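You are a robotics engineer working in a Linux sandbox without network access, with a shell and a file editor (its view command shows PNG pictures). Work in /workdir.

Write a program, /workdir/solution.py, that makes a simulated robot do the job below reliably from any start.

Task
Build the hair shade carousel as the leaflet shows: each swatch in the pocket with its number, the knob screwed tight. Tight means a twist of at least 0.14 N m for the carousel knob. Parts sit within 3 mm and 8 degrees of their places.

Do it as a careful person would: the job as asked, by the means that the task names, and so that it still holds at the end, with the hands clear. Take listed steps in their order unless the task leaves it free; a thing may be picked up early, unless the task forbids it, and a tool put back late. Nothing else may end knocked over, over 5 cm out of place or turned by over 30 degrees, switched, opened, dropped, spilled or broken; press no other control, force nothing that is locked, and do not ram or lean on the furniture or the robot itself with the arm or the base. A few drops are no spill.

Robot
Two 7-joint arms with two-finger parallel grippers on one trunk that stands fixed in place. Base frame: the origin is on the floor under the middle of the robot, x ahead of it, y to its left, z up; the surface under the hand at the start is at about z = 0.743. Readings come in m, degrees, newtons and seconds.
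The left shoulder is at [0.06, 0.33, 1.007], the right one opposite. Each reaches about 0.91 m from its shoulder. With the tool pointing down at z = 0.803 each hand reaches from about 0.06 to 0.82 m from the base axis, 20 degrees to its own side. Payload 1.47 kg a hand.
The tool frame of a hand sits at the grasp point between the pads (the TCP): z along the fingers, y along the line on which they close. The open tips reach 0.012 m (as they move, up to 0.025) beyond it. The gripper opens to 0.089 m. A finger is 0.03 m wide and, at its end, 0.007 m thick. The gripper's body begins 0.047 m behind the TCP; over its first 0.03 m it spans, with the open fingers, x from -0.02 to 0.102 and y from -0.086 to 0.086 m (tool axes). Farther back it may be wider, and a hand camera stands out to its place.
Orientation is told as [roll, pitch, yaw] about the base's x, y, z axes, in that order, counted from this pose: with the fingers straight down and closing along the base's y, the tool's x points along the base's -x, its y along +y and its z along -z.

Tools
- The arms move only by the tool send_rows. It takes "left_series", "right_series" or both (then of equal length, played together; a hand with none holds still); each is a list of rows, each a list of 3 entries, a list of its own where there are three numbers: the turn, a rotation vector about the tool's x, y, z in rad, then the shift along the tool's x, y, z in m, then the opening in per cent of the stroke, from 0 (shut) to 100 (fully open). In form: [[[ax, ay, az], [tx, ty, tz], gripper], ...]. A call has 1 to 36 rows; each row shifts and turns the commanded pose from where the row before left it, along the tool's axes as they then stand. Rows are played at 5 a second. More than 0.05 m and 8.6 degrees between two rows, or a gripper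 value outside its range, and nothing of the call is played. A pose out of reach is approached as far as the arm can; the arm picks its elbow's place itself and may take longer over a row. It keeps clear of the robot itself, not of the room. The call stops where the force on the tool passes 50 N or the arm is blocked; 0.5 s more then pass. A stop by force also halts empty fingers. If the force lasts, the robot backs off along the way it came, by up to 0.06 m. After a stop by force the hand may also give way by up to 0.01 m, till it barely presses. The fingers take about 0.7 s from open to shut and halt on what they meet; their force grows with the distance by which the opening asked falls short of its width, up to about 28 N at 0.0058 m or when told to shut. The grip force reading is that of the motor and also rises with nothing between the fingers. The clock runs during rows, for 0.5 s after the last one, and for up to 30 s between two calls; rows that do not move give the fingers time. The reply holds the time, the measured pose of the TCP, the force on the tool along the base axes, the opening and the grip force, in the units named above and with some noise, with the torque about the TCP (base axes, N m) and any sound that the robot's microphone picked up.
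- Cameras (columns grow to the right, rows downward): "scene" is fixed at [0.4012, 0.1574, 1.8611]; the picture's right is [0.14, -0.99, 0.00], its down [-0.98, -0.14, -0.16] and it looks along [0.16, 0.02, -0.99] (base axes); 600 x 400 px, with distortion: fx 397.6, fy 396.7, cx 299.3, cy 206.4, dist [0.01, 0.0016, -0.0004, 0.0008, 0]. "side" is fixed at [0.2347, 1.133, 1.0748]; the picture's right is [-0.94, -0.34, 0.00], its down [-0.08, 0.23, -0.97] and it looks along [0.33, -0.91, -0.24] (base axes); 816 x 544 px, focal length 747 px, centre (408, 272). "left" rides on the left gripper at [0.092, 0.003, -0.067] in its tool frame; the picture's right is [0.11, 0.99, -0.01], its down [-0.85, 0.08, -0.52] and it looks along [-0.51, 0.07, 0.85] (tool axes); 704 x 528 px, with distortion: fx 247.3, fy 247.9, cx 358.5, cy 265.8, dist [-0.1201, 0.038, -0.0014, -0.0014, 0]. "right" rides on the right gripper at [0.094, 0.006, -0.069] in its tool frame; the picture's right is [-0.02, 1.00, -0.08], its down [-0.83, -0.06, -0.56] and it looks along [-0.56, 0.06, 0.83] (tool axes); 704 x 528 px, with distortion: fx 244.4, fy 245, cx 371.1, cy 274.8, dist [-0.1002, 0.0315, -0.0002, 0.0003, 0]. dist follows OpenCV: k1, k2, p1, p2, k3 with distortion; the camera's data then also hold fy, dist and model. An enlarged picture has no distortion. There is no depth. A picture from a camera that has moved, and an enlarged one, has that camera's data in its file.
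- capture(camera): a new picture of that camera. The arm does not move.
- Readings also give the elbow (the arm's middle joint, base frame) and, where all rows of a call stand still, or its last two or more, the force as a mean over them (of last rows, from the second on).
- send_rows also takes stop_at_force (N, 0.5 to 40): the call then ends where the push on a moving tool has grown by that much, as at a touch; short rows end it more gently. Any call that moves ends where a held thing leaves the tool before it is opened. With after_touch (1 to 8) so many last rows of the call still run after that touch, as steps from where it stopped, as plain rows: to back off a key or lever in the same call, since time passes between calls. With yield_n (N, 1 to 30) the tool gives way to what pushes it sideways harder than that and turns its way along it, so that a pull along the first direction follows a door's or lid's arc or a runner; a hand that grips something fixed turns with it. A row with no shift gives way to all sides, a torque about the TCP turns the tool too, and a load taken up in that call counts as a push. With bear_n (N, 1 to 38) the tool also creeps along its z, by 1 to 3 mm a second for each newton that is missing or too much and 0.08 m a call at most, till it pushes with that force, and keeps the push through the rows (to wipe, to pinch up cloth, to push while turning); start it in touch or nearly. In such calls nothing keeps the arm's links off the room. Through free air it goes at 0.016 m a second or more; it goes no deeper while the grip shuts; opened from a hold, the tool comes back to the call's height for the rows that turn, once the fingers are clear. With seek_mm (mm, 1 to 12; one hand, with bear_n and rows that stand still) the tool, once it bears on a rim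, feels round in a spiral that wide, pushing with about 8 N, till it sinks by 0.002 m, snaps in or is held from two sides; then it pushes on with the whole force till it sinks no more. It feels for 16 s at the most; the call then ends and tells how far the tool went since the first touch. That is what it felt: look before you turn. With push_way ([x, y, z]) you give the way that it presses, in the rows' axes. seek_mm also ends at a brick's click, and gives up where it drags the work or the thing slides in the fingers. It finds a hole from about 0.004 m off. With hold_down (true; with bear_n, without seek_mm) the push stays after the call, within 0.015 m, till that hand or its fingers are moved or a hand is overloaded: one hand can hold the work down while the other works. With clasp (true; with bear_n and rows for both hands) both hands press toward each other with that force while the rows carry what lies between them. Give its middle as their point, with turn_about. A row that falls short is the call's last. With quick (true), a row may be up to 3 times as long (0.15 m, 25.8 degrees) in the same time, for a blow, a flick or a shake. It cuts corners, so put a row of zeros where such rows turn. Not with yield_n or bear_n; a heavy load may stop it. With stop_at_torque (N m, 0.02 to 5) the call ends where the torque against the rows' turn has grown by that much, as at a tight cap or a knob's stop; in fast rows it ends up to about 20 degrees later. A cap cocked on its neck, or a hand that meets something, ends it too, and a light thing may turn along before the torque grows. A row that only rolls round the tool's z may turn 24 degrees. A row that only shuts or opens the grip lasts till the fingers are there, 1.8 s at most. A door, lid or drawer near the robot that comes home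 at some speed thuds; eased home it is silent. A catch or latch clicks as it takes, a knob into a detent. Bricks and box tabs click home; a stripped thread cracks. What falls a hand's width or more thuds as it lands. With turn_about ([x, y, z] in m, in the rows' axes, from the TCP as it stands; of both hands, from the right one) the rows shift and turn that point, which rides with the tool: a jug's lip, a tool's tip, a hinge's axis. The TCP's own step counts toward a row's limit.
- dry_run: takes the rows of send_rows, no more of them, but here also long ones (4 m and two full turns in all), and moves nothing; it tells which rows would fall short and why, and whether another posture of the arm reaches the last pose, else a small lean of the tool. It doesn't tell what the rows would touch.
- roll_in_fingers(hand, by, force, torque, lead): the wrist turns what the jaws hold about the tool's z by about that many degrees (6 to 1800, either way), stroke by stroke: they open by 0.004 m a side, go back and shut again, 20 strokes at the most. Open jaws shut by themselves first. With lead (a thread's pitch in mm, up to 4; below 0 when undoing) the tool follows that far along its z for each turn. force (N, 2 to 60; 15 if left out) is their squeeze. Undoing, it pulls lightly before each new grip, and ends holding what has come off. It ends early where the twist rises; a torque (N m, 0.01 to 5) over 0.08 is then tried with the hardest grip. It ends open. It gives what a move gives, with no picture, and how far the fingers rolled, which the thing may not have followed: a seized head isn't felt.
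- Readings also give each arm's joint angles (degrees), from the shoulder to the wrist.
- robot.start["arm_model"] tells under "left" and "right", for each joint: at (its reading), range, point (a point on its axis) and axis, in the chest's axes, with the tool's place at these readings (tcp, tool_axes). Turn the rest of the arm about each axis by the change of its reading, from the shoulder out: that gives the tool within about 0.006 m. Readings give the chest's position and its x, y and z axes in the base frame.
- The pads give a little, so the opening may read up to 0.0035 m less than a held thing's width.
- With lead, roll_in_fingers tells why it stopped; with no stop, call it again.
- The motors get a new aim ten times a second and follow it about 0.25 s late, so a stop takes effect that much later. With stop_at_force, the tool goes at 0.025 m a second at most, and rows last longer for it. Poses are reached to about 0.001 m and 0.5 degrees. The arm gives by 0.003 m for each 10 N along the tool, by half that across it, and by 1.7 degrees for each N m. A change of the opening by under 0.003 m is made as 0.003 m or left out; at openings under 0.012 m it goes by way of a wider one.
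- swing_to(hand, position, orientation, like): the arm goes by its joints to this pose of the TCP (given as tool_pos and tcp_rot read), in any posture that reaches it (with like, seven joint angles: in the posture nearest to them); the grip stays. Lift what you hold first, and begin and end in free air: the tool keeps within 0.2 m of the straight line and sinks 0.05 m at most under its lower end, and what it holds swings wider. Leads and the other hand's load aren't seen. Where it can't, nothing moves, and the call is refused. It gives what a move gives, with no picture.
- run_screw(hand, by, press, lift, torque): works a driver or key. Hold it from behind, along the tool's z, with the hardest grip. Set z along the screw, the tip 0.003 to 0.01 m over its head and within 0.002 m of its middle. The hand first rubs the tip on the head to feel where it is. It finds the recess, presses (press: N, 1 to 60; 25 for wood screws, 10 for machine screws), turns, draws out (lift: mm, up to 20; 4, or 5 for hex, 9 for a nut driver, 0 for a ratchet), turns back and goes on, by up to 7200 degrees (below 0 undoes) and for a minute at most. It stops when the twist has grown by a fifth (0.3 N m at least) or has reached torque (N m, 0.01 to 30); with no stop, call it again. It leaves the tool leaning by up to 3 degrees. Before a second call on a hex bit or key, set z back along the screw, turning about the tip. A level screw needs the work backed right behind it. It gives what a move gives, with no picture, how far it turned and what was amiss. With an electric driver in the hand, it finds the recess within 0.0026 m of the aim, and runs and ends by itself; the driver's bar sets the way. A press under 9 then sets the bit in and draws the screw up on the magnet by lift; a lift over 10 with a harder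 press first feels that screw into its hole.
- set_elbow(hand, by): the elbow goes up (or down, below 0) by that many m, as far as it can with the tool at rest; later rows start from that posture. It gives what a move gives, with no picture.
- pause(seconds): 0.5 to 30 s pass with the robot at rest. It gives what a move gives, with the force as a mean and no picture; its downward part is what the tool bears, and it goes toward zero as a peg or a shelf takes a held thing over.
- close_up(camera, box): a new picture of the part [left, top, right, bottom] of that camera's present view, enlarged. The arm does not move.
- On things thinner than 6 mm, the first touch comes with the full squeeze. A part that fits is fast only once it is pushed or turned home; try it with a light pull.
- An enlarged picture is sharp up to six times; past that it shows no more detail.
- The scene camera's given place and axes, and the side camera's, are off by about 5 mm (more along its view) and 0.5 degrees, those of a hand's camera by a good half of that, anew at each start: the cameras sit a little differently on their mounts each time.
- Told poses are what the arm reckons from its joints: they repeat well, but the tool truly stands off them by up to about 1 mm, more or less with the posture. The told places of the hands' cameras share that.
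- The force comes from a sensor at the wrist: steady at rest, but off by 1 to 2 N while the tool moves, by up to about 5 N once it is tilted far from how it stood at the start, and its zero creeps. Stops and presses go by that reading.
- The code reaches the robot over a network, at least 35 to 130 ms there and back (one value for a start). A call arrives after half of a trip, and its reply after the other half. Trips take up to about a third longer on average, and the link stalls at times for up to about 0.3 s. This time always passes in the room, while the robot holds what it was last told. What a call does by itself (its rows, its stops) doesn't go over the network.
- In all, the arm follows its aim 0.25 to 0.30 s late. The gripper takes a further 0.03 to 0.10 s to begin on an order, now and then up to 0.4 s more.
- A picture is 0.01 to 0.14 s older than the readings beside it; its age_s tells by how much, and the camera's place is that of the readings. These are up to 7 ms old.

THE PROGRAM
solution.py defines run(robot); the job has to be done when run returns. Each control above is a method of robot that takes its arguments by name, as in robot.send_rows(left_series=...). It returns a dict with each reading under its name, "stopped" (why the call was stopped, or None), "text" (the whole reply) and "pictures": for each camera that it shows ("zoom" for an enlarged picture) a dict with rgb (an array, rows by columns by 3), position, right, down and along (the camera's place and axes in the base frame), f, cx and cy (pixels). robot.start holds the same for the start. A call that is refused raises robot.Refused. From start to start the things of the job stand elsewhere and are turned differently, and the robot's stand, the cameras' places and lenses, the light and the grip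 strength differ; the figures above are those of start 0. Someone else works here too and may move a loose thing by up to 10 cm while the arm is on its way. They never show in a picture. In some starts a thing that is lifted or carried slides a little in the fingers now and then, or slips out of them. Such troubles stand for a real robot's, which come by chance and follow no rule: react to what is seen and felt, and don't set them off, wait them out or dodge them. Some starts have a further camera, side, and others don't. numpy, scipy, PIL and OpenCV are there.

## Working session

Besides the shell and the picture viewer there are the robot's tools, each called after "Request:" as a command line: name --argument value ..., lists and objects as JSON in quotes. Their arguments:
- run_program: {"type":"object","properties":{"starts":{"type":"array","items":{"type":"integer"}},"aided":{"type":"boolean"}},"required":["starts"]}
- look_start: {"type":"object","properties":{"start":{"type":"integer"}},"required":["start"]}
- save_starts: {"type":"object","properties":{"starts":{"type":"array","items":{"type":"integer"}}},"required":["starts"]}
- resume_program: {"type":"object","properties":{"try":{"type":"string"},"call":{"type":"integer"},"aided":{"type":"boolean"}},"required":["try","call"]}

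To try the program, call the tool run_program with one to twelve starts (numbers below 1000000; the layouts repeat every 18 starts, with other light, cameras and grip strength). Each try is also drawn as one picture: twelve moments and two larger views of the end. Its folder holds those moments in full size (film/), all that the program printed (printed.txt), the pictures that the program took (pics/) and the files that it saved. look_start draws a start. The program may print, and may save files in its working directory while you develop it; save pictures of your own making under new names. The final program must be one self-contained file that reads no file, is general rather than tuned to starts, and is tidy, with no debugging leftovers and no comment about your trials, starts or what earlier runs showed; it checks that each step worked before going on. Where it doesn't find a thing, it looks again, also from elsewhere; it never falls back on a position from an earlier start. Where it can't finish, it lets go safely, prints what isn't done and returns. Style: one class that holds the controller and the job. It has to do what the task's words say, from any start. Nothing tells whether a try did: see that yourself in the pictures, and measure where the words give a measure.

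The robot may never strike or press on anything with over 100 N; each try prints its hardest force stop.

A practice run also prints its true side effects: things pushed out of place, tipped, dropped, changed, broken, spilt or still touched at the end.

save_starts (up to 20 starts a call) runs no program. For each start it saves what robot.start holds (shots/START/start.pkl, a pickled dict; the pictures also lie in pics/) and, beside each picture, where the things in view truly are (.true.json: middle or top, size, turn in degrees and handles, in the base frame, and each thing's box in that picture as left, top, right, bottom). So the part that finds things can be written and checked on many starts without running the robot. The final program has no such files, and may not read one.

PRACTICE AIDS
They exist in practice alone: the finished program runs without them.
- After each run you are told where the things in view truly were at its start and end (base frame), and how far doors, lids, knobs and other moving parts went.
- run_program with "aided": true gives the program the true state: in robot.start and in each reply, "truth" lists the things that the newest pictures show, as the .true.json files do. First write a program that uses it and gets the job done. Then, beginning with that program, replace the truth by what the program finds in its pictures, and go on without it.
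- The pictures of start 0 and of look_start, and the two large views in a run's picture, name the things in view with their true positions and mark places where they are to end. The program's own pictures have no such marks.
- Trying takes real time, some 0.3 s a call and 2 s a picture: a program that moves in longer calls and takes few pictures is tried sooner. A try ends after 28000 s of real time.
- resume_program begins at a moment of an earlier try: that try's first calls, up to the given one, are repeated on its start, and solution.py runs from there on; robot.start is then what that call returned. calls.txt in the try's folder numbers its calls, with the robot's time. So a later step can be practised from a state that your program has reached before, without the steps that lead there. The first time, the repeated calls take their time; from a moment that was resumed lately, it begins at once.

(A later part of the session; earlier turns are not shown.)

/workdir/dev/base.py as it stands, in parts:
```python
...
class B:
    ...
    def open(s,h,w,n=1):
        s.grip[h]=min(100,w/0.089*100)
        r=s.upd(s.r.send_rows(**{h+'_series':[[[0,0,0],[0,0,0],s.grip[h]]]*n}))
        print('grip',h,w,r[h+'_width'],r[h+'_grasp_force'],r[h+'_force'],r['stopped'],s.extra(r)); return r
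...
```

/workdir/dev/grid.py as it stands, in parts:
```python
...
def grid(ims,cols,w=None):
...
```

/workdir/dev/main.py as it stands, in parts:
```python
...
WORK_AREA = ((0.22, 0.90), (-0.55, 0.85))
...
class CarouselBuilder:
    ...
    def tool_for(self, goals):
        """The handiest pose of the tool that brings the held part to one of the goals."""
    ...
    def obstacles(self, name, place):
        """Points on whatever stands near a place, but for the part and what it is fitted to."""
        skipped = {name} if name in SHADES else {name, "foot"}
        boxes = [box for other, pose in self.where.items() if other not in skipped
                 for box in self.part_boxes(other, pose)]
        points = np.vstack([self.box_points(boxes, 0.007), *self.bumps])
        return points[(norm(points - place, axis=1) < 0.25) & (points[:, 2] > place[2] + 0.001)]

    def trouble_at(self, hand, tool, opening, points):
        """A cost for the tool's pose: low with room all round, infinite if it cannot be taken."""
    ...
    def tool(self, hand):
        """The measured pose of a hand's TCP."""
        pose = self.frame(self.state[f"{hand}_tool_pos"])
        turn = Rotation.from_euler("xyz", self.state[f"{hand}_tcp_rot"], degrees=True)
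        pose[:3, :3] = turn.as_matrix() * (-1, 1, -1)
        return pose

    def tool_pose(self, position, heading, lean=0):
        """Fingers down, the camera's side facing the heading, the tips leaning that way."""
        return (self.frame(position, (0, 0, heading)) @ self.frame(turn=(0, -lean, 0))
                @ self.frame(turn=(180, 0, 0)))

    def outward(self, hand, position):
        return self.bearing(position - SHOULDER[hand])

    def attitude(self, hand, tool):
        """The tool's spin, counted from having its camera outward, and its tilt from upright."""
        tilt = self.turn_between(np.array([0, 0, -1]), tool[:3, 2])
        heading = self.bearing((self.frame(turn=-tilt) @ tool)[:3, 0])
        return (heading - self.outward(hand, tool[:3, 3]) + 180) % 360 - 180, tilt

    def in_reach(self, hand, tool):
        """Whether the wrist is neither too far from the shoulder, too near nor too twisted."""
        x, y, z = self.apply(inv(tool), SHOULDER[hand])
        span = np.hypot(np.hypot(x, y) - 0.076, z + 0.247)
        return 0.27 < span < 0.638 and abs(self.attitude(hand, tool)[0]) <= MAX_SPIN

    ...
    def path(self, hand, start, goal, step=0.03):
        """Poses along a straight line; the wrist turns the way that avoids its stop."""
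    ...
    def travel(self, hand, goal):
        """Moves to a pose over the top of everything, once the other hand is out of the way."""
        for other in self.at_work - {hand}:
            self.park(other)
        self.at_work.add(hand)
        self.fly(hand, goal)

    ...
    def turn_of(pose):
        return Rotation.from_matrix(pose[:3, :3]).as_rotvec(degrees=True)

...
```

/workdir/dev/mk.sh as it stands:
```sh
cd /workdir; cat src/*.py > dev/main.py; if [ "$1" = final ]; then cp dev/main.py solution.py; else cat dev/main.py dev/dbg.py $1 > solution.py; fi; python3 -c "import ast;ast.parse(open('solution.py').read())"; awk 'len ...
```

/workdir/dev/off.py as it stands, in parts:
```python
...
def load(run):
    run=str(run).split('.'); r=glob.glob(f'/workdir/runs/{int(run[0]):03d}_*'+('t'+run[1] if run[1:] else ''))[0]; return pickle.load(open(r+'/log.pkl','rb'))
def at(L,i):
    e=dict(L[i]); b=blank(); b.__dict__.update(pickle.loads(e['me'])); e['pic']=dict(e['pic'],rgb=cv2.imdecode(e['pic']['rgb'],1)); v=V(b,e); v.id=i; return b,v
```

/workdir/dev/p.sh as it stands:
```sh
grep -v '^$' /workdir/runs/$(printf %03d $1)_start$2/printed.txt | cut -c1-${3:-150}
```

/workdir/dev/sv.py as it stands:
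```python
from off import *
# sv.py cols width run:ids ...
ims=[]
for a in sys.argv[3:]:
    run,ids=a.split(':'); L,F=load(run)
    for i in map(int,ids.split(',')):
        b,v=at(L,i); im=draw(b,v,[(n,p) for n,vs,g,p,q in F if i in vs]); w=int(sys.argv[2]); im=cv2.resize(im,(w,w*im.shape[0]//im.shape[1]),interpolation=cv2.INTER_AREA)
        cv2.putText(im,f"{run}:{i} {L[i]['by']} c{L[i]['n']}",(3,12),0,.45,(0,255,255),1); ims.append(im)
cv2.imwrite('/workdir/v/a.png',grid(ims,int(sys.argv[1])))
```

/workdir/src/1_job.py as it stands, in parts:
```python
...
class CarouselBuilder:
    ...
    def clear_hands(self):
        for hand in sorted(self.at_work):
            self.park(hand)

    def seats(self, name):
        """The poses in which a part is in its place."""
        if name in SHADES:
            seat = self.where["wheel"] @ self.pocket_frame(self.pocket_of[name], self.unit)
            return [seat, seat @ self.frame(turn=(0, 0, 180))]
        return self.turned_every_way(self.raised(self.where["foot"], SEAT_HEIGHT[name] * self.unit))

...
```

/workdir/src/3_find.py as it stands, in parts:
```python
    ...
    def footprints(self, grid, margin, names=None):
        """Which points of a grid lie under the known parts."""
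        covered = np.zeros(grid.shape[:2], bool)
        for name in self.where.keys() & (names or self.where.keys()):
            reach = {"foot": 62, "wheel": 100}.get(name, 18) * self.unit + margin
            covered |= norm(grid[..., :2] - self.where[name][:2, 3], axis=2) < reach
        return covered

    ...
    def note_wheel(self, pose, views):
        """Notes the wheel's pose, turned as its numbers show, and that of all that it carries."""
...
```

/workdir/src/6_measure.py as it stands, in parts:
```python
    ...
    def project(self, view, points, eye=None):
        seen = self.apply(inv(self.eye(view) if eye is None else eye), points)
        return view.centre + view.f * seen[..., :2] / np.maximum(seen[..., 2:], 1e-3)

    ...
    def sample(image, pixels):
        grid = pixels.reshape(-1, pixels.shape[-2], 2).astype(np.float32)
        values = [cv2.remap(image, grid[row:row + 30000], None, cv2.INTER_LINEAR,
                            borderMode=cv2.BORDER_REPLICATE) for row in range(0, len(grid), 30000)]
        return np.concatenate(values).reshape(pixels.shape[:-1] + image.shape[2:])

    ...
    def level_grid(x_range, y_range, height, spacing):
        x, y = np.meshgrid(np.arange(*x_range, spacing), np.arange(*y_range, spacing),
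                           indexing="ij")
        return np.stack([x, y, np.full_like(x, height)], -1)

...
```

```bash
cd /workdir && sh dev/p.sh 16 2 | awk '/STEP install 8.1/{f=1} f' | head -60; echo; sh dev/p.sh 16 1 | grep -E "STEP|plan"
```

```text
STEP install 8.1 call 345 t 790.8 cpu 68
  plan 8.1 right spin -14 lean 10 [ 7.4 -0.  62.8]
  fit 8.1 v[81] look_again q0.97 [720.6 -67.7 739.4] tilt 0.1 ERR [0.7 0.3 0.8] ttilt 0
  lower 351 left 0.0 F [0.0, 0.1, -1.1] w 0.032
  fit 8.1 v[82] sight_load q1.00 [369.8 140.5 811.3] tilt 0.1 ERR [ 0.8 -0.6  0.7] ttilt 0
  fit wheel v[83] sight_carousel q0.90 [428.6 124.4 767.4] tilt 0.3 ERR [ 0.6  0.4 -0.9] ttilt 0
  lower 359 left 0.0 F [-0.3, -0.4, 2.0] w 0.0256
  fit wheel v[84] sight_carousel q0.91 [428.7 124.4 767.7] tilt 0.3 ERR [ 0.6  0.4 -0.6] ttilt 0
  fit 8.1 v[85] look_again q1.00 [370.  140.  774.3] tilt 0.0 ERR [1.  0.  0.6] ttilt 0
STEP install 10.2 call 364 t 824.8 cpu 69
  plan 10.2 right spin 2 lean 17 [ 7.6  0.  61.9]
  fit 10.2 v[86] look_again q0.95 [ 788.  -101.9  739.4] tilt 0.1 ERR [0.9 0.1 0.8] ttilt 0
  lower 370 left 0.0 F [0.2, 0.1, -0.6] w 0.032
  fit 10.2 v[87] sight_load q0.99 [376.3  93.4 811.9] tilt 0.6 ERR [1.  0.7 0.2] ttilt 1
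  fit wheel v[88] sight_carousel q0.94 [428.6 124.7 767.4] tilt 0.3 ERR [ 0.6  0.6 -0.9] ttilt 0
  lower 378 left 0.0 F [-0.6, -1.0, 2.4] w 0.0256
  fit wheel v[89] sight_carousel q0.92 [429.  124.7 767.7] tilt 0.3 ERR [-0.   0.6 -0.6] ttilt 0
  fit 10.2 v[90] look_again q0.64 [373.1 138.9 786.1] tilt 1.1 ERR [-2.2 44.6 12.5] ttilt 0
Setback: swatch 10.2 is not where it was expected
ABORT picture limit

STEP size_up_parts call 0 t 0.0 cpu 1
STEP set_out_foot call 18 t 62.1 cpu 25
  plan foot left spin 0 lean 0 [-0.   0.  55.9]
STEP install ring call 45 t 113.3 cpu 30
  plan ring left spin 0 lean 0 [-0. -0. 26.]
STEP install wheel call 74 t 166.1 cpu 34
  plan wheel left spin 0 lean 0 [-0.   0.  35.8]
STEP install knob call 91 t 201.9 cpu 36
  plan knob left spin 0 lean 0 [ 0.  -0.  28.5]
STEP tighten_knob call 123 t 255.5 cpu 40
STEP calibrate_other_hand call 194 t 437.3 cpu 42
STEP install 1.0 call 208 t 467.6 cpu 44
  plan 1.0 right spin 0 lean 0 [ 0.  0. 61.]
STEP install 3.0 call 351 t 893.7 cpu 127
  plan 3.0 right spin 15 lean 10 [ 7.4 -0.  59.7]
STEP install 4.5 call 370 t 926.8 cpu 128
  plan 4.5 right spin -20 lean 0 [-7.  0. 68.]
STEP install 5.6 call 389 t 958.8 cpu 130
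  plan 5.6 right spin -11 lean 0 [-7.  0. 68.]
STEP install 6.4 call 408 t 991.5 cpu 132
  plan 6.4 right spin 11 lean 0 [-7.  0. 68.]
STEP install 7.3 call 427 t 1024.2 cpu 133
  plan 7.3 right spin -1 lean 0 [ 7.  0. 68.]
STEP install 8.1 call 446 t 1057.0 cpu 136
  plan 8.1 right spin -8 lean 0 [ 7. -0. 68.]
STEP install 10.2 call 465 t 1090.1 cpu 138
  plan 10.2 right spin -19 lean 0 [ 7.  0. 68.]
```

```bash
cd /workdir && sh dev/p.sh 16 1 | awk '/STEP install 1.0/{f=1} /STEP install 3.0/{f=0} f' | cut -c1-120| head -40; cd dev; python3 sv.py 3 470 16.2:85,90,89,91,92,93
```

```text
STEP install 1.0 call 208 t 467.6 cpu 44
  fit 10.2 v[50] survey_swatches q0.93 [ 666.3 -116.5  751.7] tilt 0.3 ERR [-0.5 -0.5  2. ] ttilt 0
  fit 4.5 v[51] survey_swatches q0.95 [ 515.  -142.3  751. ] tilt 0.0 ERR [ 0.1 -0.3  1.3] ttilt 0
  fit 3.0 v[52] survey_swatches q0.94 [ 749.2 -201.8  750.8] tilt 0.2 ERR [0.3 0.2 1.2] ttilt 0
  fit 8.1 v[52] survey_swatches q0.92 [ 716.  -111.3  750.3] tilt 0.1 ERR [-0.9  0.7  0.7] ttilt 0
  fit 6.4 v[64] survey_swatches q0.93 [ 612.9 -270.4  751.4] tilt 0.0 ERR [-2.1 -0.4  1.8] ttilt 0
  fit 1.0 v[64] survey_swatches q0.87 [ 745.7 -203.2  752.4] tilt 0.0 ERR [150.7 -60.2   2.8] ttilt 0
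  fit 5.6 v[64] survey_swatches q0.84 [ 663.  -204.7  750.8] tilt 0.1 ERR [-2.   0.3  1.1] ttilt 0
  fit 5.6 v[67] survey_swatches q0.89 [ 663.9 -203.9  752.1] tilt 0.1 ERR [-1.1  1.1  2.5] ttilt 0
  fit 7.3 v[70] survey_swatches q0.88 [ 542.8 -226.6  751.3] tilt 0.1 ERR [-0.2 -0.7  1.7] ttilt 0
  fit 1.0 v[95] survey_swatches q0.92 [ 593.8 -142.5  751.5] tilt 0.1 ERR [-1.1  0.5  1.8] ttilt 0
  plan 1.0 right spin 0 lean 0 [ 0.  0. 61.]
  fit 1.0 v[96] look_again q0.97 [ 595.7 -142.9  751.4] tilt 0.2 ERR [0.8 0.1 1.7] ttilt 0
  lower 338 left 0.0 F [-0.1, 0.5, 0.2] w 0.0308
  fit 1.0 v[97] sight_load q0.98 [359.8  91.  821.5] tilt 0.2 ERR [ 0.8 -0.1  1.8] ttilt 0
  fit wheel v[98] sight_carousel q0.83 [408.9 120.2 777.9] tilt 0.2 ERR [-0.1  0.2  0.8] ttilt 0
  stop 346 stopped in row 10 (right hand): the force on the tool changed by as much as was asked; the
  lower 346 left 0.7 F [-0.5, 0.3, 1.0] w 0.024
  fit wheel v[99] sight_carousel q0.85 [408.8 120.2 778.2] tilt 0.2 ERR [-0.2  0.2  1.1] ttilt 0
  fit 1.0 v[100] look_again q1.00 [359.4  91.  784.7] tilt 0.6 ERR [ 0.1 -0.3  2.1] ttilt 1
```

View /workdir/v/a.png

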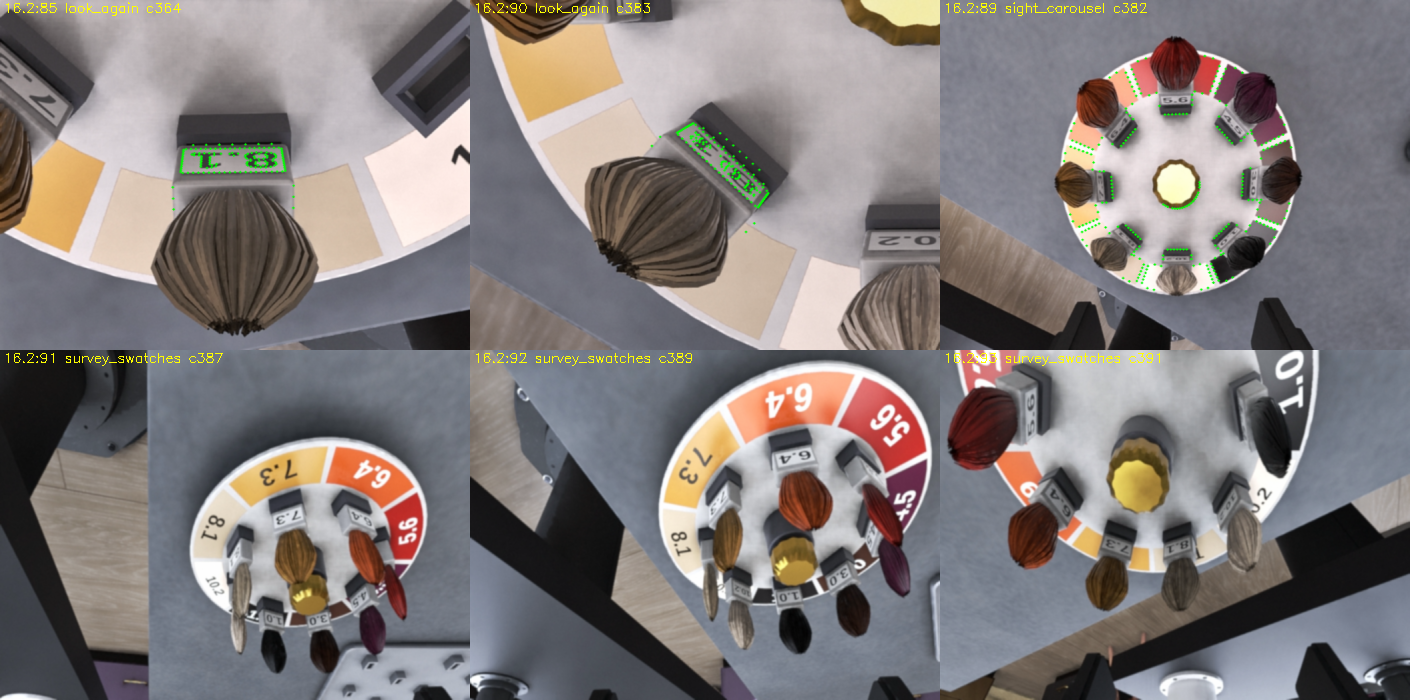

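```bash
cd /workdir/dev; python3 sv.py 4 380 16.1:46,47,48,49,50,51,52,53,59,64,65,70
```

```text
(no output)
```

View /workdir/v/a.png

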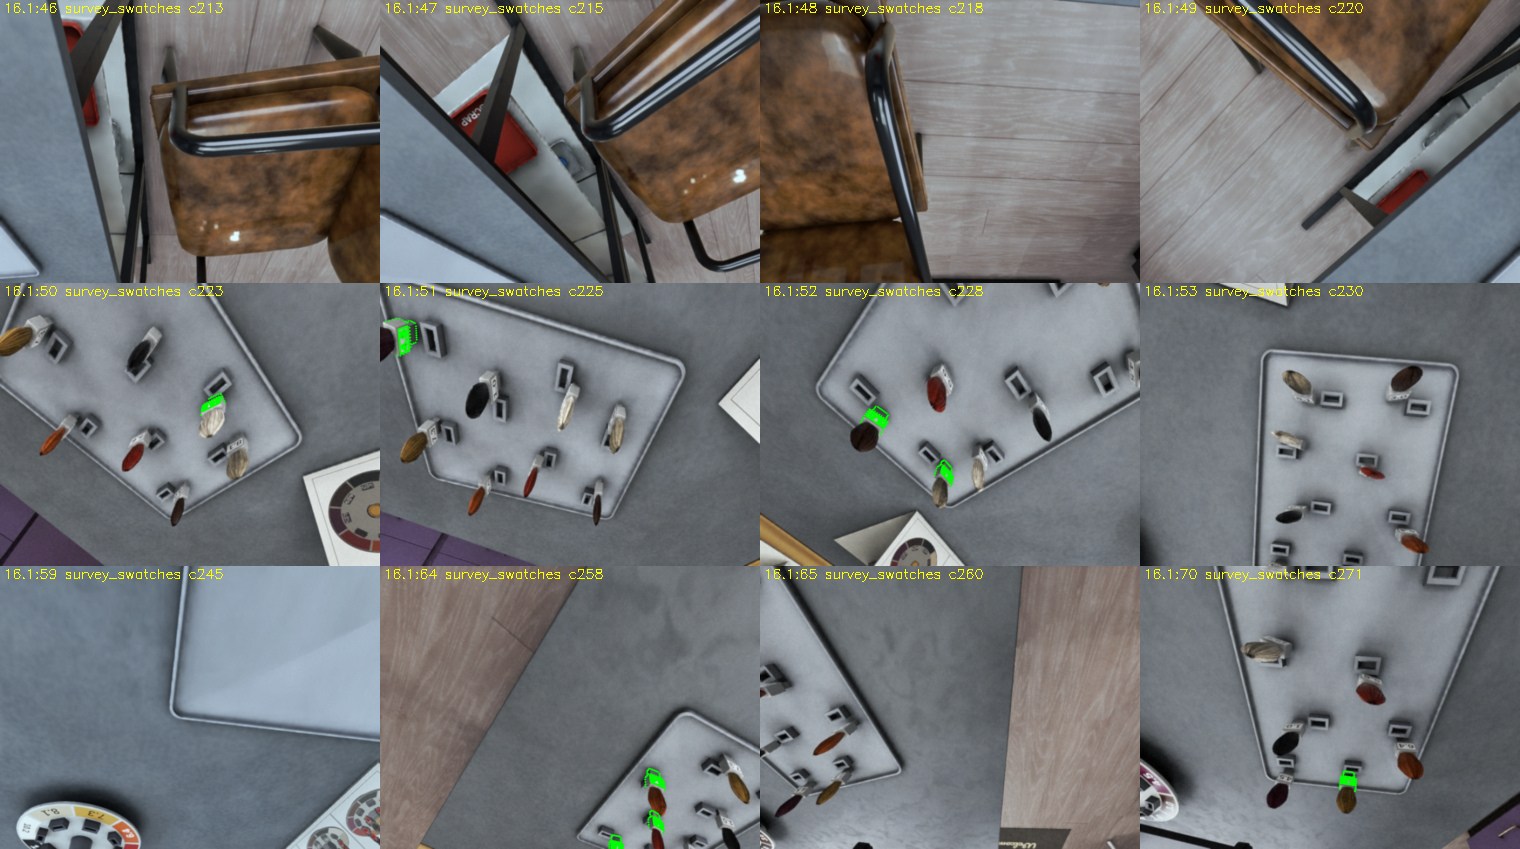

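```bash
cd /workdir && sh dev/p.sh 16 4 130| awk '/STEP install wheel/{f=1} f' | head -12; echo; sh dev/p.sh 16 6 130| awk '/STEP install ring/{f=1} /STEP install wheel/{f=0} f' | head -16; echo;  sh dev/p.sh 16 5 130| awk '/STEP install 3.0/{f=1} /STEP install 4.5/{f=0} f' | head -30; sh dev/p.sh 16 5 | grep -E "fit foot" | head; sed -n '78,86p' runs/016_start4/calls.txt | cut -c1-200
```

```text
STEP install wheel call 76 t 177.6 cpu 39
  plan wheel left spin 0 lean 0 [ 0.   0.  36.6]
  fit wheel v[24] look_again q0.83 [682.4 427.8 749.3] tilt 0.2 ERR [-0.6  0.8  1.6] ttilt 0
  lower 82 left 0.0 F [0.1, 0.3, -0.4] w 0.0464
  stop 85 stopped in row 15 (left hand): the held thing left the tool; the commanded pose is now the
Setback: the wheel slipped out of the fingers
  scan wheel v25 0.46 [589.3 331.8 747.6] tilt 0.0 ERR [  0.3  -0.2 -19.1] ttilt 11
  fit wheel v[26, 27] measure q0.47 [589.7 330.2 756. ] tilt 0.0 ERR [  0.7  -1.8 -10.7] ttilt 11
  scan wheel v29 0.43 [590.  329.  747.6] tilt 0.0 ERR [  1.   -3.  -19.1] ttilt 11
  fit wheel v[30, 31] measure q0.43 [588.3 329.7 754.5] tilt 0.0 ERR [ -0.7  -2.3 -12.2] ttilt 11
  scan wheel v32 0.44 [585.5 332.5 747.6] tilt 0.0 ERR [ -3.5   0.5 -19.1] ttilt 11
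  fit wheel v[33, 34] measure q0.50 [590.1 330.1 755.8] tilt 0.0 ERR [  1.1  -1.9 -10.9] ttilt 11

STEP install ring call 47 t 122.3 cpu 34
  scan ring v16 0.88 [461.6 505.1 738. ] tilt 0.0 ERR [-0.4  0.1 -1.8] ttilt 0
  fit ring v[17, 18] measure q0.99 [461.1 505.7 739.1] tilt 0.0 ERR [-0.9  0.7 -0.6] ttilt 0
  plan ring left spin 0 lean 0 [-0.  -0.  25.9]
  fit ring v[19] look_again q1.00 [461.7 506.3 739.8] tilt 0.1 ERR [-0.3  1.3  0.1] ttilt 0
  stop 62 stopped in row 10 (left hand): the force on the tool changed by as much as was asked; the 
  lower 62 left 4.6 F [-0.3, -0.4, 1.2] w 0.0496
Setback: the fingers met something on the way to the ring
  plan ring left spin 60 lean 0 [-0.  -0.  25.9]
  fit ring v[20] look_again q0.34 [465.2 499.9 739.8] tilt 0.1 ERR [-3.8 23.9  0.1] ttilt 0
Setback: the ring is not where it was expected
  scan ring v21 0.71 [468.5 475.4 738. ] tilt 0.0 ERR [-0.5 -0.6 -1.8] ttilt 0
  fit ring v[22] measure q0.99 [469.5 476.7 740.6] tilt 0.0 ERR [0.5 0.7 0.8] ttilt 0
  plan ring left spin 0 lean 0 [-0.  -0.  25.9]
  fit ring v[23] look_again q0.99 [469.1 477.  740.1] tilt 0.0 ERR [0.1 1.  0.4] ttilt 0
  lower 79 left 0.0 F [0.1, 0.0, 0.0] w 0.0496

STEP install 3.0 call 236 t 545.3 cpu 64
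  plan 3.0 right spin -1 lean 0 [ 7.   0.  65.4]
  fit 3.0 v[55] look_again q0.99 [ 577.2 -157.6  749. ] tilt 0.4 ERR [ 0.3 -1.4  1.2] ttilt 0
  lower 242 left 0.0 F [-0.6, 0.5, 0.1] w 0.0328
  fit 3.0 v[56] sight_load q1.00 [435.6 171.3 822.9] tilt 0.9 ERR [ 0.  -0.1  2.1] ttilt 1
  fit wheel v[57] sight_carousel q0.89 [466.9 119.1 778.1] tilt 0.3 ERR [ 0.8 -0.8  1.3] ttilt 0
  stop 250 stopped in row 11 (right hand): the force on the tool changed by as much as was asked; the
  lower 250 left 0.4 F [-0.8, 0.6, 0.7] w 0.026
  fit wheel v[58] sight_carousel q0.92 [466.9 119.  778. ] tilt 0.2 ERR [ 0.8 -1.   1.1] ttilt 0
  fit 3.0 v[59] look_again q1.00 [435.  173.1 784.9] tilt 0.2 ERR [-0.   0.2  2.2] ttilt 0
STEP install 3.0 call 435 t 895.6 cpu 87
  plan 3.0 left spin -38 lean 0 [ 7.  -0.  72.4]
  fit 3.0 v[112] look_again q0.98 [434.8 173.7 783.4] tilt 0.5 ERR [-0.2  0.3  0.6] ttilt 0
  lower 444 left 0.0 F [0.0, 0.6, -0.7] w 0.0324
  fit 3.0 v[113] sight_load q0.99 [435.4 172.4 823.5] tilt 0.6 ERR [-0.1 -0.5  0.8] ttilt 1
  fit wheel v[114] sight_carousel q0.86 [465.1 120.  776.3] tilt 0.3 ERR [ 0.1  0.9 -0.6] ttilt 0
Setback: the left hand does not get to its place
  stop 458 stopped in row 28 (left hand): the force on the tool changed by as much as was asked; the 
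  lower 458 left 50.4 F [0.4, -0.1, -0.2] w 0.0264
  fit 3.0 v[144] survey_swatches q0.97 [ 419.  -104.1  747.3] tilt 0.1 ERR [ 3.1 -3.   4.6] ttilt 0
  plan 3.0 right spin -3 lean 0 [ 7.  -0.  65.4]
  fit 3.0 v[145] look_again q0.99 [ 416.1 -102.2  744.5] tilt 0.4 ERR [ 0.2 -0.9  1.7] ttilt 0
  lower 541 left 0.0 F [-1.0, 0.4, -0.7] w 0.032
  fit 3.0 v[146] sight_load q0.99 [520.  150.6 821.5] tilt 0.4 ERR [0.2 0.4 1.7] ttilt 1
  fit wheel v[147] sight_carousel q0.30 [478.1 132.1 778.6] tilt 0.3 ERR [ 8.2 -9.9  1.7] ttilt 0
Setback: the carousel is not where it was
  stop 552 stopped in row 26 (right hand): the force on the tool changed by as much as was asked; the
  lower 552 left 51.2 F [-1.3, 0.8, -0.4] w 0.026
  fit 3.0 v[158] survey_swatches q0.96 [ 392.6 -196.3  746.8] tilt 0.0 ERR [ 2.6 -3.3  4.1] ttilt 0
  plan 3.0 right spin 7 lean 0 [ 7.   0.  65.4]
  fit foot v[7, 8] measure q0.89 [667.   86.4 743.4] tilt 0.0 ERR [ 0.   0.4 -0.1] ttilt 0
  fit foot v[9] look_again q0.99 [667.5  86.1 743.3] tilt 0.2 ERR [ 0.5 -0.  -0.2] ttilt 0
  fit foot v[10] sight_load q0.92 [465.5 120.2 763. ] tilt 0.7 ERR [ 0.8 -1.2 -0.5] ttilt 0
  fit foot v[11, 12] measure q0.91 [465.  120.1 743. ] tilt 0.2 ERR [-0.2  0.1 -0.4] ttilt 0
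  fit foot v[19] sight_carousel q0.95 [465.2 119.9 743.2] tilt 0.3 ERR [-0.  -0.2 -0.3] ttilt 0
  fit foot v[20] sight_carousel q0.95 [465.3 119.8 743.2] tilt 0.2 ERR [ 0.2 -0.2 -0.3] ttilt 0
78 184.5 s send_rows
79 184.5 s close_up
80 185.8 s send_rows
81 187.2 s send_rows
82 189.8 s send_rows
83 190.9 s send_rows
84 191.9 s send_rows
85 195.6 s send_rows
86 198.0 s send_rows
```

```bash
cd /workdir/dev; python3 sv.py 4 380 16.4:24,25,26,27 16.6:19,20,21,22
```

```text
(no output)
```

View /workdir/v/a.png

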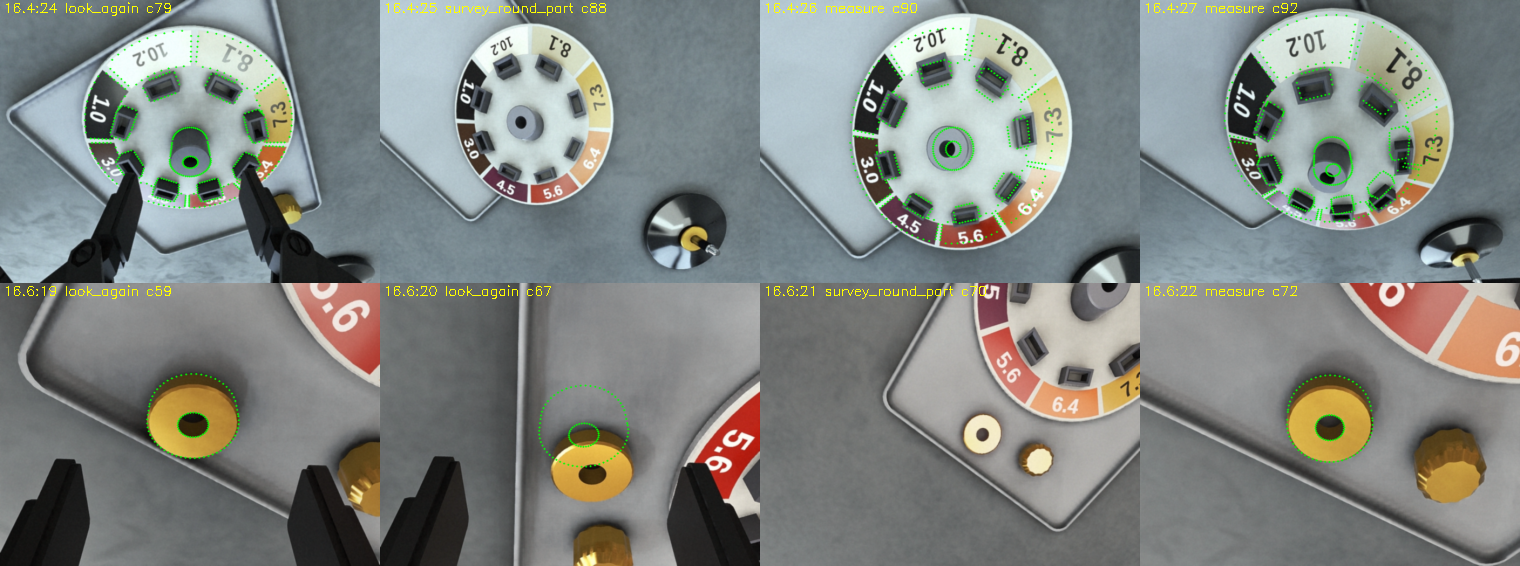

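```bash
cd /workdir && python3 - <<'E'
import pickle
s=pickle.load(open('shots/0/start.pkl','rb'))
m=s['arm_model']['right']
for k,v in m.items():
    if isinstance(v,list) and isinstance(v[0],dict):
        for j in v: print(j)
    else: print(k,v)
E
cat > dev/e6.py <<'E'
def _go(b):
    import pickle
    out=[]
    b.clear_hands()
    for hand,spots in (('right',[(.36,-.1),(.45,-.12),(.6,-.15),(.72,-.2),(.41,.12)]),('left',[(.36,-.1),(.55,-.1),(.41,.12),(.55,.4)])):
      for x,y in spots:
        p=np.array([x,y,.95]); b.travel(hand,b.tool_pose(p,b.outward(hand,p),15 if x>.7 else 0))
        for lean in(-45,50):
            line=''
            for spin in range(-150,151,30):
                q=np.array([x,y,.80 if lean<0 else .77]); g=b.tool_pose(q,b.outward(hand,q)+spin,lean)
                poses=b.path(hand,b.aim[hand],g)
                steps=[inv(u)@v for u,v in zip([b.aim[hand]]+poses,poses)]
                rows=[[np.radians(b.turn_of(s)).tolist(),s[:3,3].tolist(),100] for s in steps]
                r=b.robot.dry_run(**{hand+'_series':rows}); out.append((hand,x,y,lean,spin,g,b.in_reach(hand,g),{k:v for k,v in r.items() if k!='pictures'}))
    pickle.dump(out,open('dry.pkl','wb'))
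E
sh dev/mk.sh dev/e6.py
```

```text
at [66.73, -13.02, -37.6, 122.74, -8.54, 67.87, -146.92]
range [[-175.0, 175.0], [-116.0, 118.0], [-175.0, 175.0], [-3.0, 181.0], [-175.0, 175.0], [-95.0, 178.0], [-175.0, 175.0]]
point [[0.06, -0.33, 0.0], [0.06, -0.33, 0.0], [0.0339, -0.3907, 0.2855], [0.0794, -0.3661, 0.2948], [0.3756, -0.1868, 0.2368], [0.3756, -0.1868, 0.2368], [0.4393, -0.1453, 0.1398]]
axis [[0.0, 0.0, 1.0], [-0.9187, 0.395, 0.0], [-0.089, -0.207, 0.9743], [-0.493, 0.8591, 0.1375], [0.7761, 0.5057, -0.3768], [-0.5459, 0.8379, 0.0], [0.0, 0.0, -1.0]]
slides [False, False, False, False, False, False, False]
tcp [0.4393, -0.1453, -0.01]
tool_axes [[-1.0, -0.0001, 0.0], [-0.0001, 1.0, 0.0], [0.0, 0.0, -1.0]]
1408 dev/main.py
```

Request:
run_program --starts '[0]' --aided true

```text
start 0: the program ran to its end; ended at 76 s after 212 calls; force stops 0; side effects: none; picture: runs/017_start0/film.png
truly, at the start (base frame, m): carousel foot middle [0.56, 0.232, 0.781], turned 13.0 degrees; bearing ring middle [0.532, 0.614, 0.753], turned -144.0 degrees; shade wheel middle [0.672, 0.587, 0.764], turned -171.0 degrees; black hair swatch middle [0.599, -0.182, 0.786], turned 102.0 degrees; brown hair swatch middle [0.523, -0.051, 0.786], turned -75.0 degrees; purple hair swatch middle [0.61, -0.017, 0.786], turned 84.0 degrees; red hair swatch middle [0.564, -0.092, 0.786], turned 99.0 degrees; orange hair swatch middle [0.62, -0.114, 0.786], turned 122.0 degrees; gold hair swatch middle [0.681, -0.048, 0.786], turned 99.0 degrees; beige hair swatch middle [0.52, -0.144, 0.786], turned 95.0 degrees; cream hair swatch middle [0.727, -0.128, 0.786], turned 104.0 degrees; carousel knob middle [0.595, 0.495, 0.758], turned 15.0 degrees; swatch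 tray middle [0.615, -0.087, 0.752], turned -78.0 degrees
truly, at the end (base frame, m): carousel foot middle [0.56, 0.232, 0.781], turned 13.0 degrees; bearing ring middle [0.532, 0.614, 0.753], turned -144.0 degrees; shade wheel middle [0.672, 0.587, 0.764], turned -171.0 degrees; black hair swatch middle [0.599, -0.182, 0.786], turned 102.0 degrees; brown hair swatch middle [0.523, -0.051, 0.786], turned -75.0 degrees; purple hair swatch middle [0.61, -0.017, 0.786], turned 84.0 degrees; red hair swatch middle [0.564, -0.092, 0.786], turned 99.0 degrees; orange hair swatch middle [0.62, -0.114, 0.786], turned 122.0 degrees; gold hair swatch middle [0.681, -0.048, 0.786], turned 99.0 degrees; beige hair swatch middle [0.52, -0.144, 0.786], turned 95.0 degrees; cream hair swatch middle [0.727, -0.128, 0.786], turned 104.0 degrees; carousel knob middle [0.595, 0.495, 0.758], turned 15.0 degrees; carousel tray middle [0.647, 0.587, 0.75], turned -64.0 degrees; shade carousel leaflet middle [0.931, 0.257, 0.876], turned -86.0 degrees
```

```bash
cd /workdir && sh dev/p.sh 17 0 | head; python3 - <<'E'
import pickle,re,collections
o=pickle.load(open('runs/017_start0/dry.pkl','rb'))
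seen=collections.Counter()
for e in o:
    t=re.sub(r'[-\d.]+','#',e[-1]['text']); t=re.sub(r'(#, )+','',t)[:400]
    if not seen[t] and len(seen)<5: print(e[:5],e[6],{k:str(v)[:330] for k,v in e[-1].items() if k!='text'})
    seen[t]+=1
print(len(seen))
E
```

```text
('right', 0.36, -0.1, -45, -150) False {'stopped': 'None', 'every row is in reach': '', 'truth': "[{'name': 'carousel foot', 'centre': [0.56, 0.232, 0.781], 'size': [0.116, 0.116, 0.076], 'yaw': 13.0, 'tilt': 0, 'foot_top_z': [0.743, 0.819]}, {'name': 'bearing ring', 'centre': [0.532, 0.614, 0.753], 'size': [0.035, 0.034, 0.009], 'yaw': -144.0, 'tilt': 0, 'foot_top_z': [0.748, 0.757]}, {'name': 'shade wheel', 'centre': [0.67"}
('right', 0.6, -0.15, -45, -30) False {'stopped': 'None', 'right hand would fall short': 'row 10 (row 10: the arm is stretched; short by 0.014 m and 5.0 degrees; no clear posture reaches the last pose from here; it does with the tool turned by [21.0, -4.0, -21.0] degrees about the base axes)', 'truth': "[{'name': 'carousel foot', 'centre': [0.56, 0.232, 0.781], 'size': [0.116, 0.116, 0.076], 'yaw': 13.0, 'tilt': 0, 'foot_top_z': [0.743, 0.819]}, {'name': 'bearing ring', 'centre': [0.532, 0.614, 0.753], 'size': [0.035, 0.034, 0.009], 'yaw': -144.0, 'tilt': 0, 'foot_top_z': [0.748, 0.757]}, {'name': 'shade wheel', 'centre': [0.67"}
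('right', 0.72, -0.2, -45, -30) False {'stopped': 'None', 'right hand would fall short': 'row 6, 7, 8, 9, 10, 11, 12 (row 6: the arm is stretched; short by 0.008 m and 4.0 degrees; no clear posture reaches the last pose from here)', 'truth': "[{'name': 'carousel foot', 'centre': [0.56, 0.232, 0.781], 'size': [0.116, 0.116, 0.076], 'yaw': 13.0, 'tilt': 0, 'foot_top_z': [0.743, 0.819]}, {'name': 'bearing ring', 'centre': [0.532, 0.614, 0.753], 'size': [0.035, 0.034, 0.009], 'yaw': -144.0, 'tilt': 0, 'foot_top_z': [0.748, 0.757]}, {'name': 'shade wheel', 'centre': [0.67"}
('left', 0.55, -0.1, -45, -60) False {'stopped': 'None', 'left hand would fall short': 'row 10, 11, 12, 13, 14 (row 10: the arm is stretched; short by 0.009 m and 4.0 degrees; no clear posture reaches the last pose from here; it does with the tool turned by [-4.0, -21.0, -21.0] degrees about the base axes)', 'truth': "[{'name': 'carousel foot', 'centre': [0.56, 0.232, 0.781], 'size': [0.116, 0.116, 0.076], 'yaw': 13.0, 'tilt': 0, 'foot_top_z': [0.743, 0.819]}, {'name': 'bearing ring', 'centre': [0.532, 0.614, 0.753], 'size': [0.035, 0.034, 0.009], 'yaw': -144.0, 'tilt': 0, 'foot_top_z': [0.748, 0.757]}, {'name': 'shade wheel', 'centre': [0.67"}
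('left', 0.55, -0.1, -45, -30) False {'stopped': 'None', 'left hand would fall short': 'row 4, 5, 6, 7, 8, 9, 10 (row 4: the arm is stretched; short by 0.011 m and 4.0 degrees; no clear posture reaches the last pose from here)', 'truth': "[{'name': 'carousel foot', 'centre': [0.56, 0.232, 0.781], 'size': [0.116, 0.116, 0.076], 'yaw': 13.0, 'tilt': 0, 'foot_top_z': [0.743, 0.819]}, {'name': 'bearing ring', 'centre': [0.532, 0.614, 0.753], 'size': [0.035, 0.034, 0.009], 'yaw': -144.0, 'tilt': 0, 'foot_top_z': [0.748, 0.757]}, {'name': 'shade wheel', 'centre': [0.67"}
5
```

```bash
cd /workdir && python3 - <<'E'
import pickle,re,collections,itertools
o=pickle.load(open('runs/017_start0/dry.pkl','rb'))
for k,g in itertools.groupby(o,lambda e:e[:4]):
    print(k,' '.join(('m' if e[6] else '-')+('D' if 'every row is in reach' in e[-1] else '-') for e in g))
print(collections.Counter(re.findall(r'row \d+: ([^;]*)',' '.join(e[-1]['text'] for e in o))))
E
```

```text
('right', 0.36, -0.1, -45) -D -D mD mD mD mD mD mD mD -D -D
('right', 0.36, -0.1, 50) mD mD mD -D -D -D -D -D mD mD mD
('right', 0.45, -0.12, -45) -D mD mD mD mD mD mD mD mD mD -D
('right', 0.45, -0.12, 50) -D mD mD mD -D -D -D mD mD mD mD
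('right', 0.6, -0.15, -45) mD mD mD mD -- -- -- mD mD mD mD
('right', 0.6, -0.15, 50) -- mD mD mD mD mD mD mD mD mD --
('right', 0.72, -0.2, -45) mD mD mD -- -- -- -- -- mD mD mD
('right', 0.72, -0.2, 50) -- -- mD mD mD mD mD mD mD -- --
('right', 0.41, 0.12, -45) mD mD mD mD -- -- -- mD mD mD mD
('right', 0.41, 0.12, 50) -- mD mD mD mD mD mD mD mD mD --
('left', 0.36, -0.1, -45) mD mD mD mD mD -D mD mD mD mD mD
('left', 0.36, -0.1, 50) -D mD mD mD mD mD mD mD mD mD -D
('left', 0.55, -0.1, -45) mD mD mD -- -- -- -- -- mD mD mD
('left', 0.55, -0.1, 50) -- -- mD mD mD mD mD mD mD -- --
('left', 0.41, 0.12, -45) -D mD mD mD mD mD mD mD mD mD -D
('left', 0.41, 0.12, 50) mD mD mD mD -D -D -D mD mD mD mD
('left', 0.55, 0.4, -45) -D mD mD mD mD mD mD mD mD mD mD
('left', 0.55, 0.4, 50) -D mD mD mD mD mD mD mD mD mD mD
Counter({'the arm is stretched': 28})
```

```bash
cd /workdir/dev && python3 - <<'E'
from off import *
L,F=load('16.5')
for i in range(113,148):
    T={t['name']:t for t in L[i]['truth'] or []}
    w=T.get('shade wheel'); f=T.get('carousel foot')
    if i<118 or w: print(i,L[i]['n'],L[i]['cam'],w and (w['centre'],w['yaw']),L[i]['st'][L[i]['cam']+'_tool_pos'] if L[i]['cam']!='scene' else '')
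b,v=at(L,114); print(b.attitude('left',b.tool('left')),L[114]['st']['left_joint angles'])
goal=b.tool_for(b.seats('3.0')); print(b.attitude('left',goal),goal[:3,3],b.tool('left')[:3,3])
load_=b.load; pts=b.obstacles('3.0',b.seats('3.0')[0][:3,3])
for g in b.seats('3.0'): print(b.trouble_at('left',g@inv(load_.grip),load_.opening,pts))
n,vs,g,p,q=[f for f in F if f[1]==[114]][0]; b.note_wheel(p,[v])
goal=b.tool_for(b.seats('3.0')); print(b.attitude('left',goal),goal[:3,3])
E
```

```text
113 449 left ([0.465, 0.119, 0.794], 164.0) [0.4314, 0.1792, 0.8958]
114 450 left ([0.465, 0.119, 0.794], 164.0) [0.4314, 0.1792, 0.8958]
115 465 right ([0.47, 0.142, 0.794], 80.0) [0.3759, -0.0954, 1.006]
116 467 right ([0.47, 0.142, 0.794], 80.0) [0.3932, -0.0816, 0.9883]
117 470 right ([0.47, 0.142, 0.794], 80.0) [0.4104, -0.1404, 1.0055]
118 472 right ([0.47, 0.142, 0.794], 80.0) [0.3975, -0.1089, 0.9342]
119 475 scene ([0.47, 0.142, 0.794], 80.0) 
120 478 left ([0.47, 0.142, 0.794], 80.0) [0.5403, 0.7249, 0.9098]
121 480 left ([0.47, 0.142, 0.794], 80.0) [0.6269, 0.7956, 0.9359]
122 483 right ([0.47, 0.142, 0.794], 80.0) [0.5742, -0.2497, 1.0058]
123 485 right ([0.47, 0.142, 0.794], 80.0) [0.5957, -0.245, 0.9877]
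124 488 right ([0.47, 0.142, 0.794], 80.0) [0.5852, -0.3054, 1.0056]
125 490 right ([0.47, 0.142, 0.794], 80.0) [0.5877, -0.2718, 0.9343]
126 492 right ([0.47, 0.142, 0.794], 80.0) [0.5045, -0.2805, 0.9328]
127 496 left ([0.47, 0.142, 0.794], 80.0) [0.6195, 0.3454, 0.9912]
128 498 left ([0.47, 0.142, 0.794], 80.0) [0.657, 0.3505, 0.9746]
129 501 left ([0.47, 0.142, 0.794], 80.0) [0.6135, 0.2549, 0.9915]
130 503 left ([0.47, 0.142, 0.794], 80.0) [0.6631, 0.2967, 0.9266]
131 505 left ([0.47, 0.142, 0.794], 80.0) [0.5837, 0.3008, 0.9367]
132 508 right ([0.47, 0.142, 0.794], 80.0) [0.6506, -0.5153, 1.0051]
133 510 right ([0.47, 0.142, 0.794], 80.0) [0.6719, -0.5193, 0.9883]
134 513 right ([0.47, 0.142, 0.794], 80.0) [0.6361, -0.5694, 1.0053]
135 515 right ([0.47, 0.142, 0.794], 80.0) [0.5737, -0.5121, 0.9321]
136 517 right ([0.47, 0.142, 0.794], 80.0) [0.5933, -0.371, 1.0057]
137 519 right ([0.47, 0.142, 0.794], 80.0) [0.6143, -0.3706, 0.9882]
138 522 right ([0.47, 0.142, 0.794], 80.0) [0.5904, -0.4272, 1.0054]
139 524 right ([0.47, 0.142, 0.794], 80.0) [0.6008, -0.394, 0.9342]
140 526 right ([0.47, 0.142, 0.794], 80.0) [0.5172, -0.3842, 0.9318]
141 528 right ([0.47, 0.142, 0.794], 80.0) [0.5833, -0.1638, 1.006]
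142 530 right ([0.47, 0.142, 0.794], 80.0) [0.6045, -0.1549, 0.9883]
143 533 right ([0.47, 0.142, 0.794], 80.0) [0.6034, -0.2161, 1.0052]
144 535 right ([0.47, 0.142, 0.794], 80.0) [0.5997, -0.183, 0.9341]
145 539 right ([0.47, 0.142, 0.794], 80.0) [0.4253, -0.1004, 0.8624]
146 548 right ([0.47, 0.142, 0.794], 80.0) [0.5259, 0.1534, 0.8871]
147 549 right ([0.47, 0.142, 0.794], 80.0) [0.5259, 0.1534, 0.8871]
(np.float64(-38.70070039850114), array([-0.56, -0.43, -0.  ])) [27.0, -8.1, -5.0, 138.4, -0.5, 49.0, -38.4]
(np.float64(-38.3004275157472), array([-0.5,  0.1,  0. ])) [0.43 0.18 0.86] [0.43 0.18 0.9 ]
0.8008443401434999
inf
(np.float64(-130.09021370948648), array([0.41, 0.41, 0.  ])) [0.53 0.15 0.85]
```

```bash
cd /workdir/dev && cat > t6.py <<'E'
from off import *
ims=[]
for run in '15 16.1 16.2 16.3 16.5 16.6'.split():
    L,F=load(run); i=[i for i,e in enumerate(L) if e['cam']=='scene'][4]
    b,v=at(L,i); b.scene=v
    g=b.level_grid(*WORK_AREA,b.table+.02,.0025)
    im=b.sample(v.image,b.project(v,g))
    shown=np.log(im+12).mean(2).astype(np.float32)
    c=cv2.cornerMinEigenVal(shown,7,ksize=3)
    c=np.clip(np.sqrt(np.maximum(c,0))/.12,0,1)**2
    s=cv2.GaussianBlur(c*(abs(g[...,0]-.55)<.25)*~b.footprints(g,.03),(0,0),25)
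    f=lambda a:np.dstack([a*255]*3)
    ims+=[np.vstack([x[::-1,::-1] for x in(im[:,:,::-1],f(c)*.6+f(s/s.max())*(0,0,.7))]).clip(0,255).astype(np.uint8)]
cv2.imwrite('../v/a.png',grid(ims,3))
E
python3 t6.py
```

```text
(no output)
```

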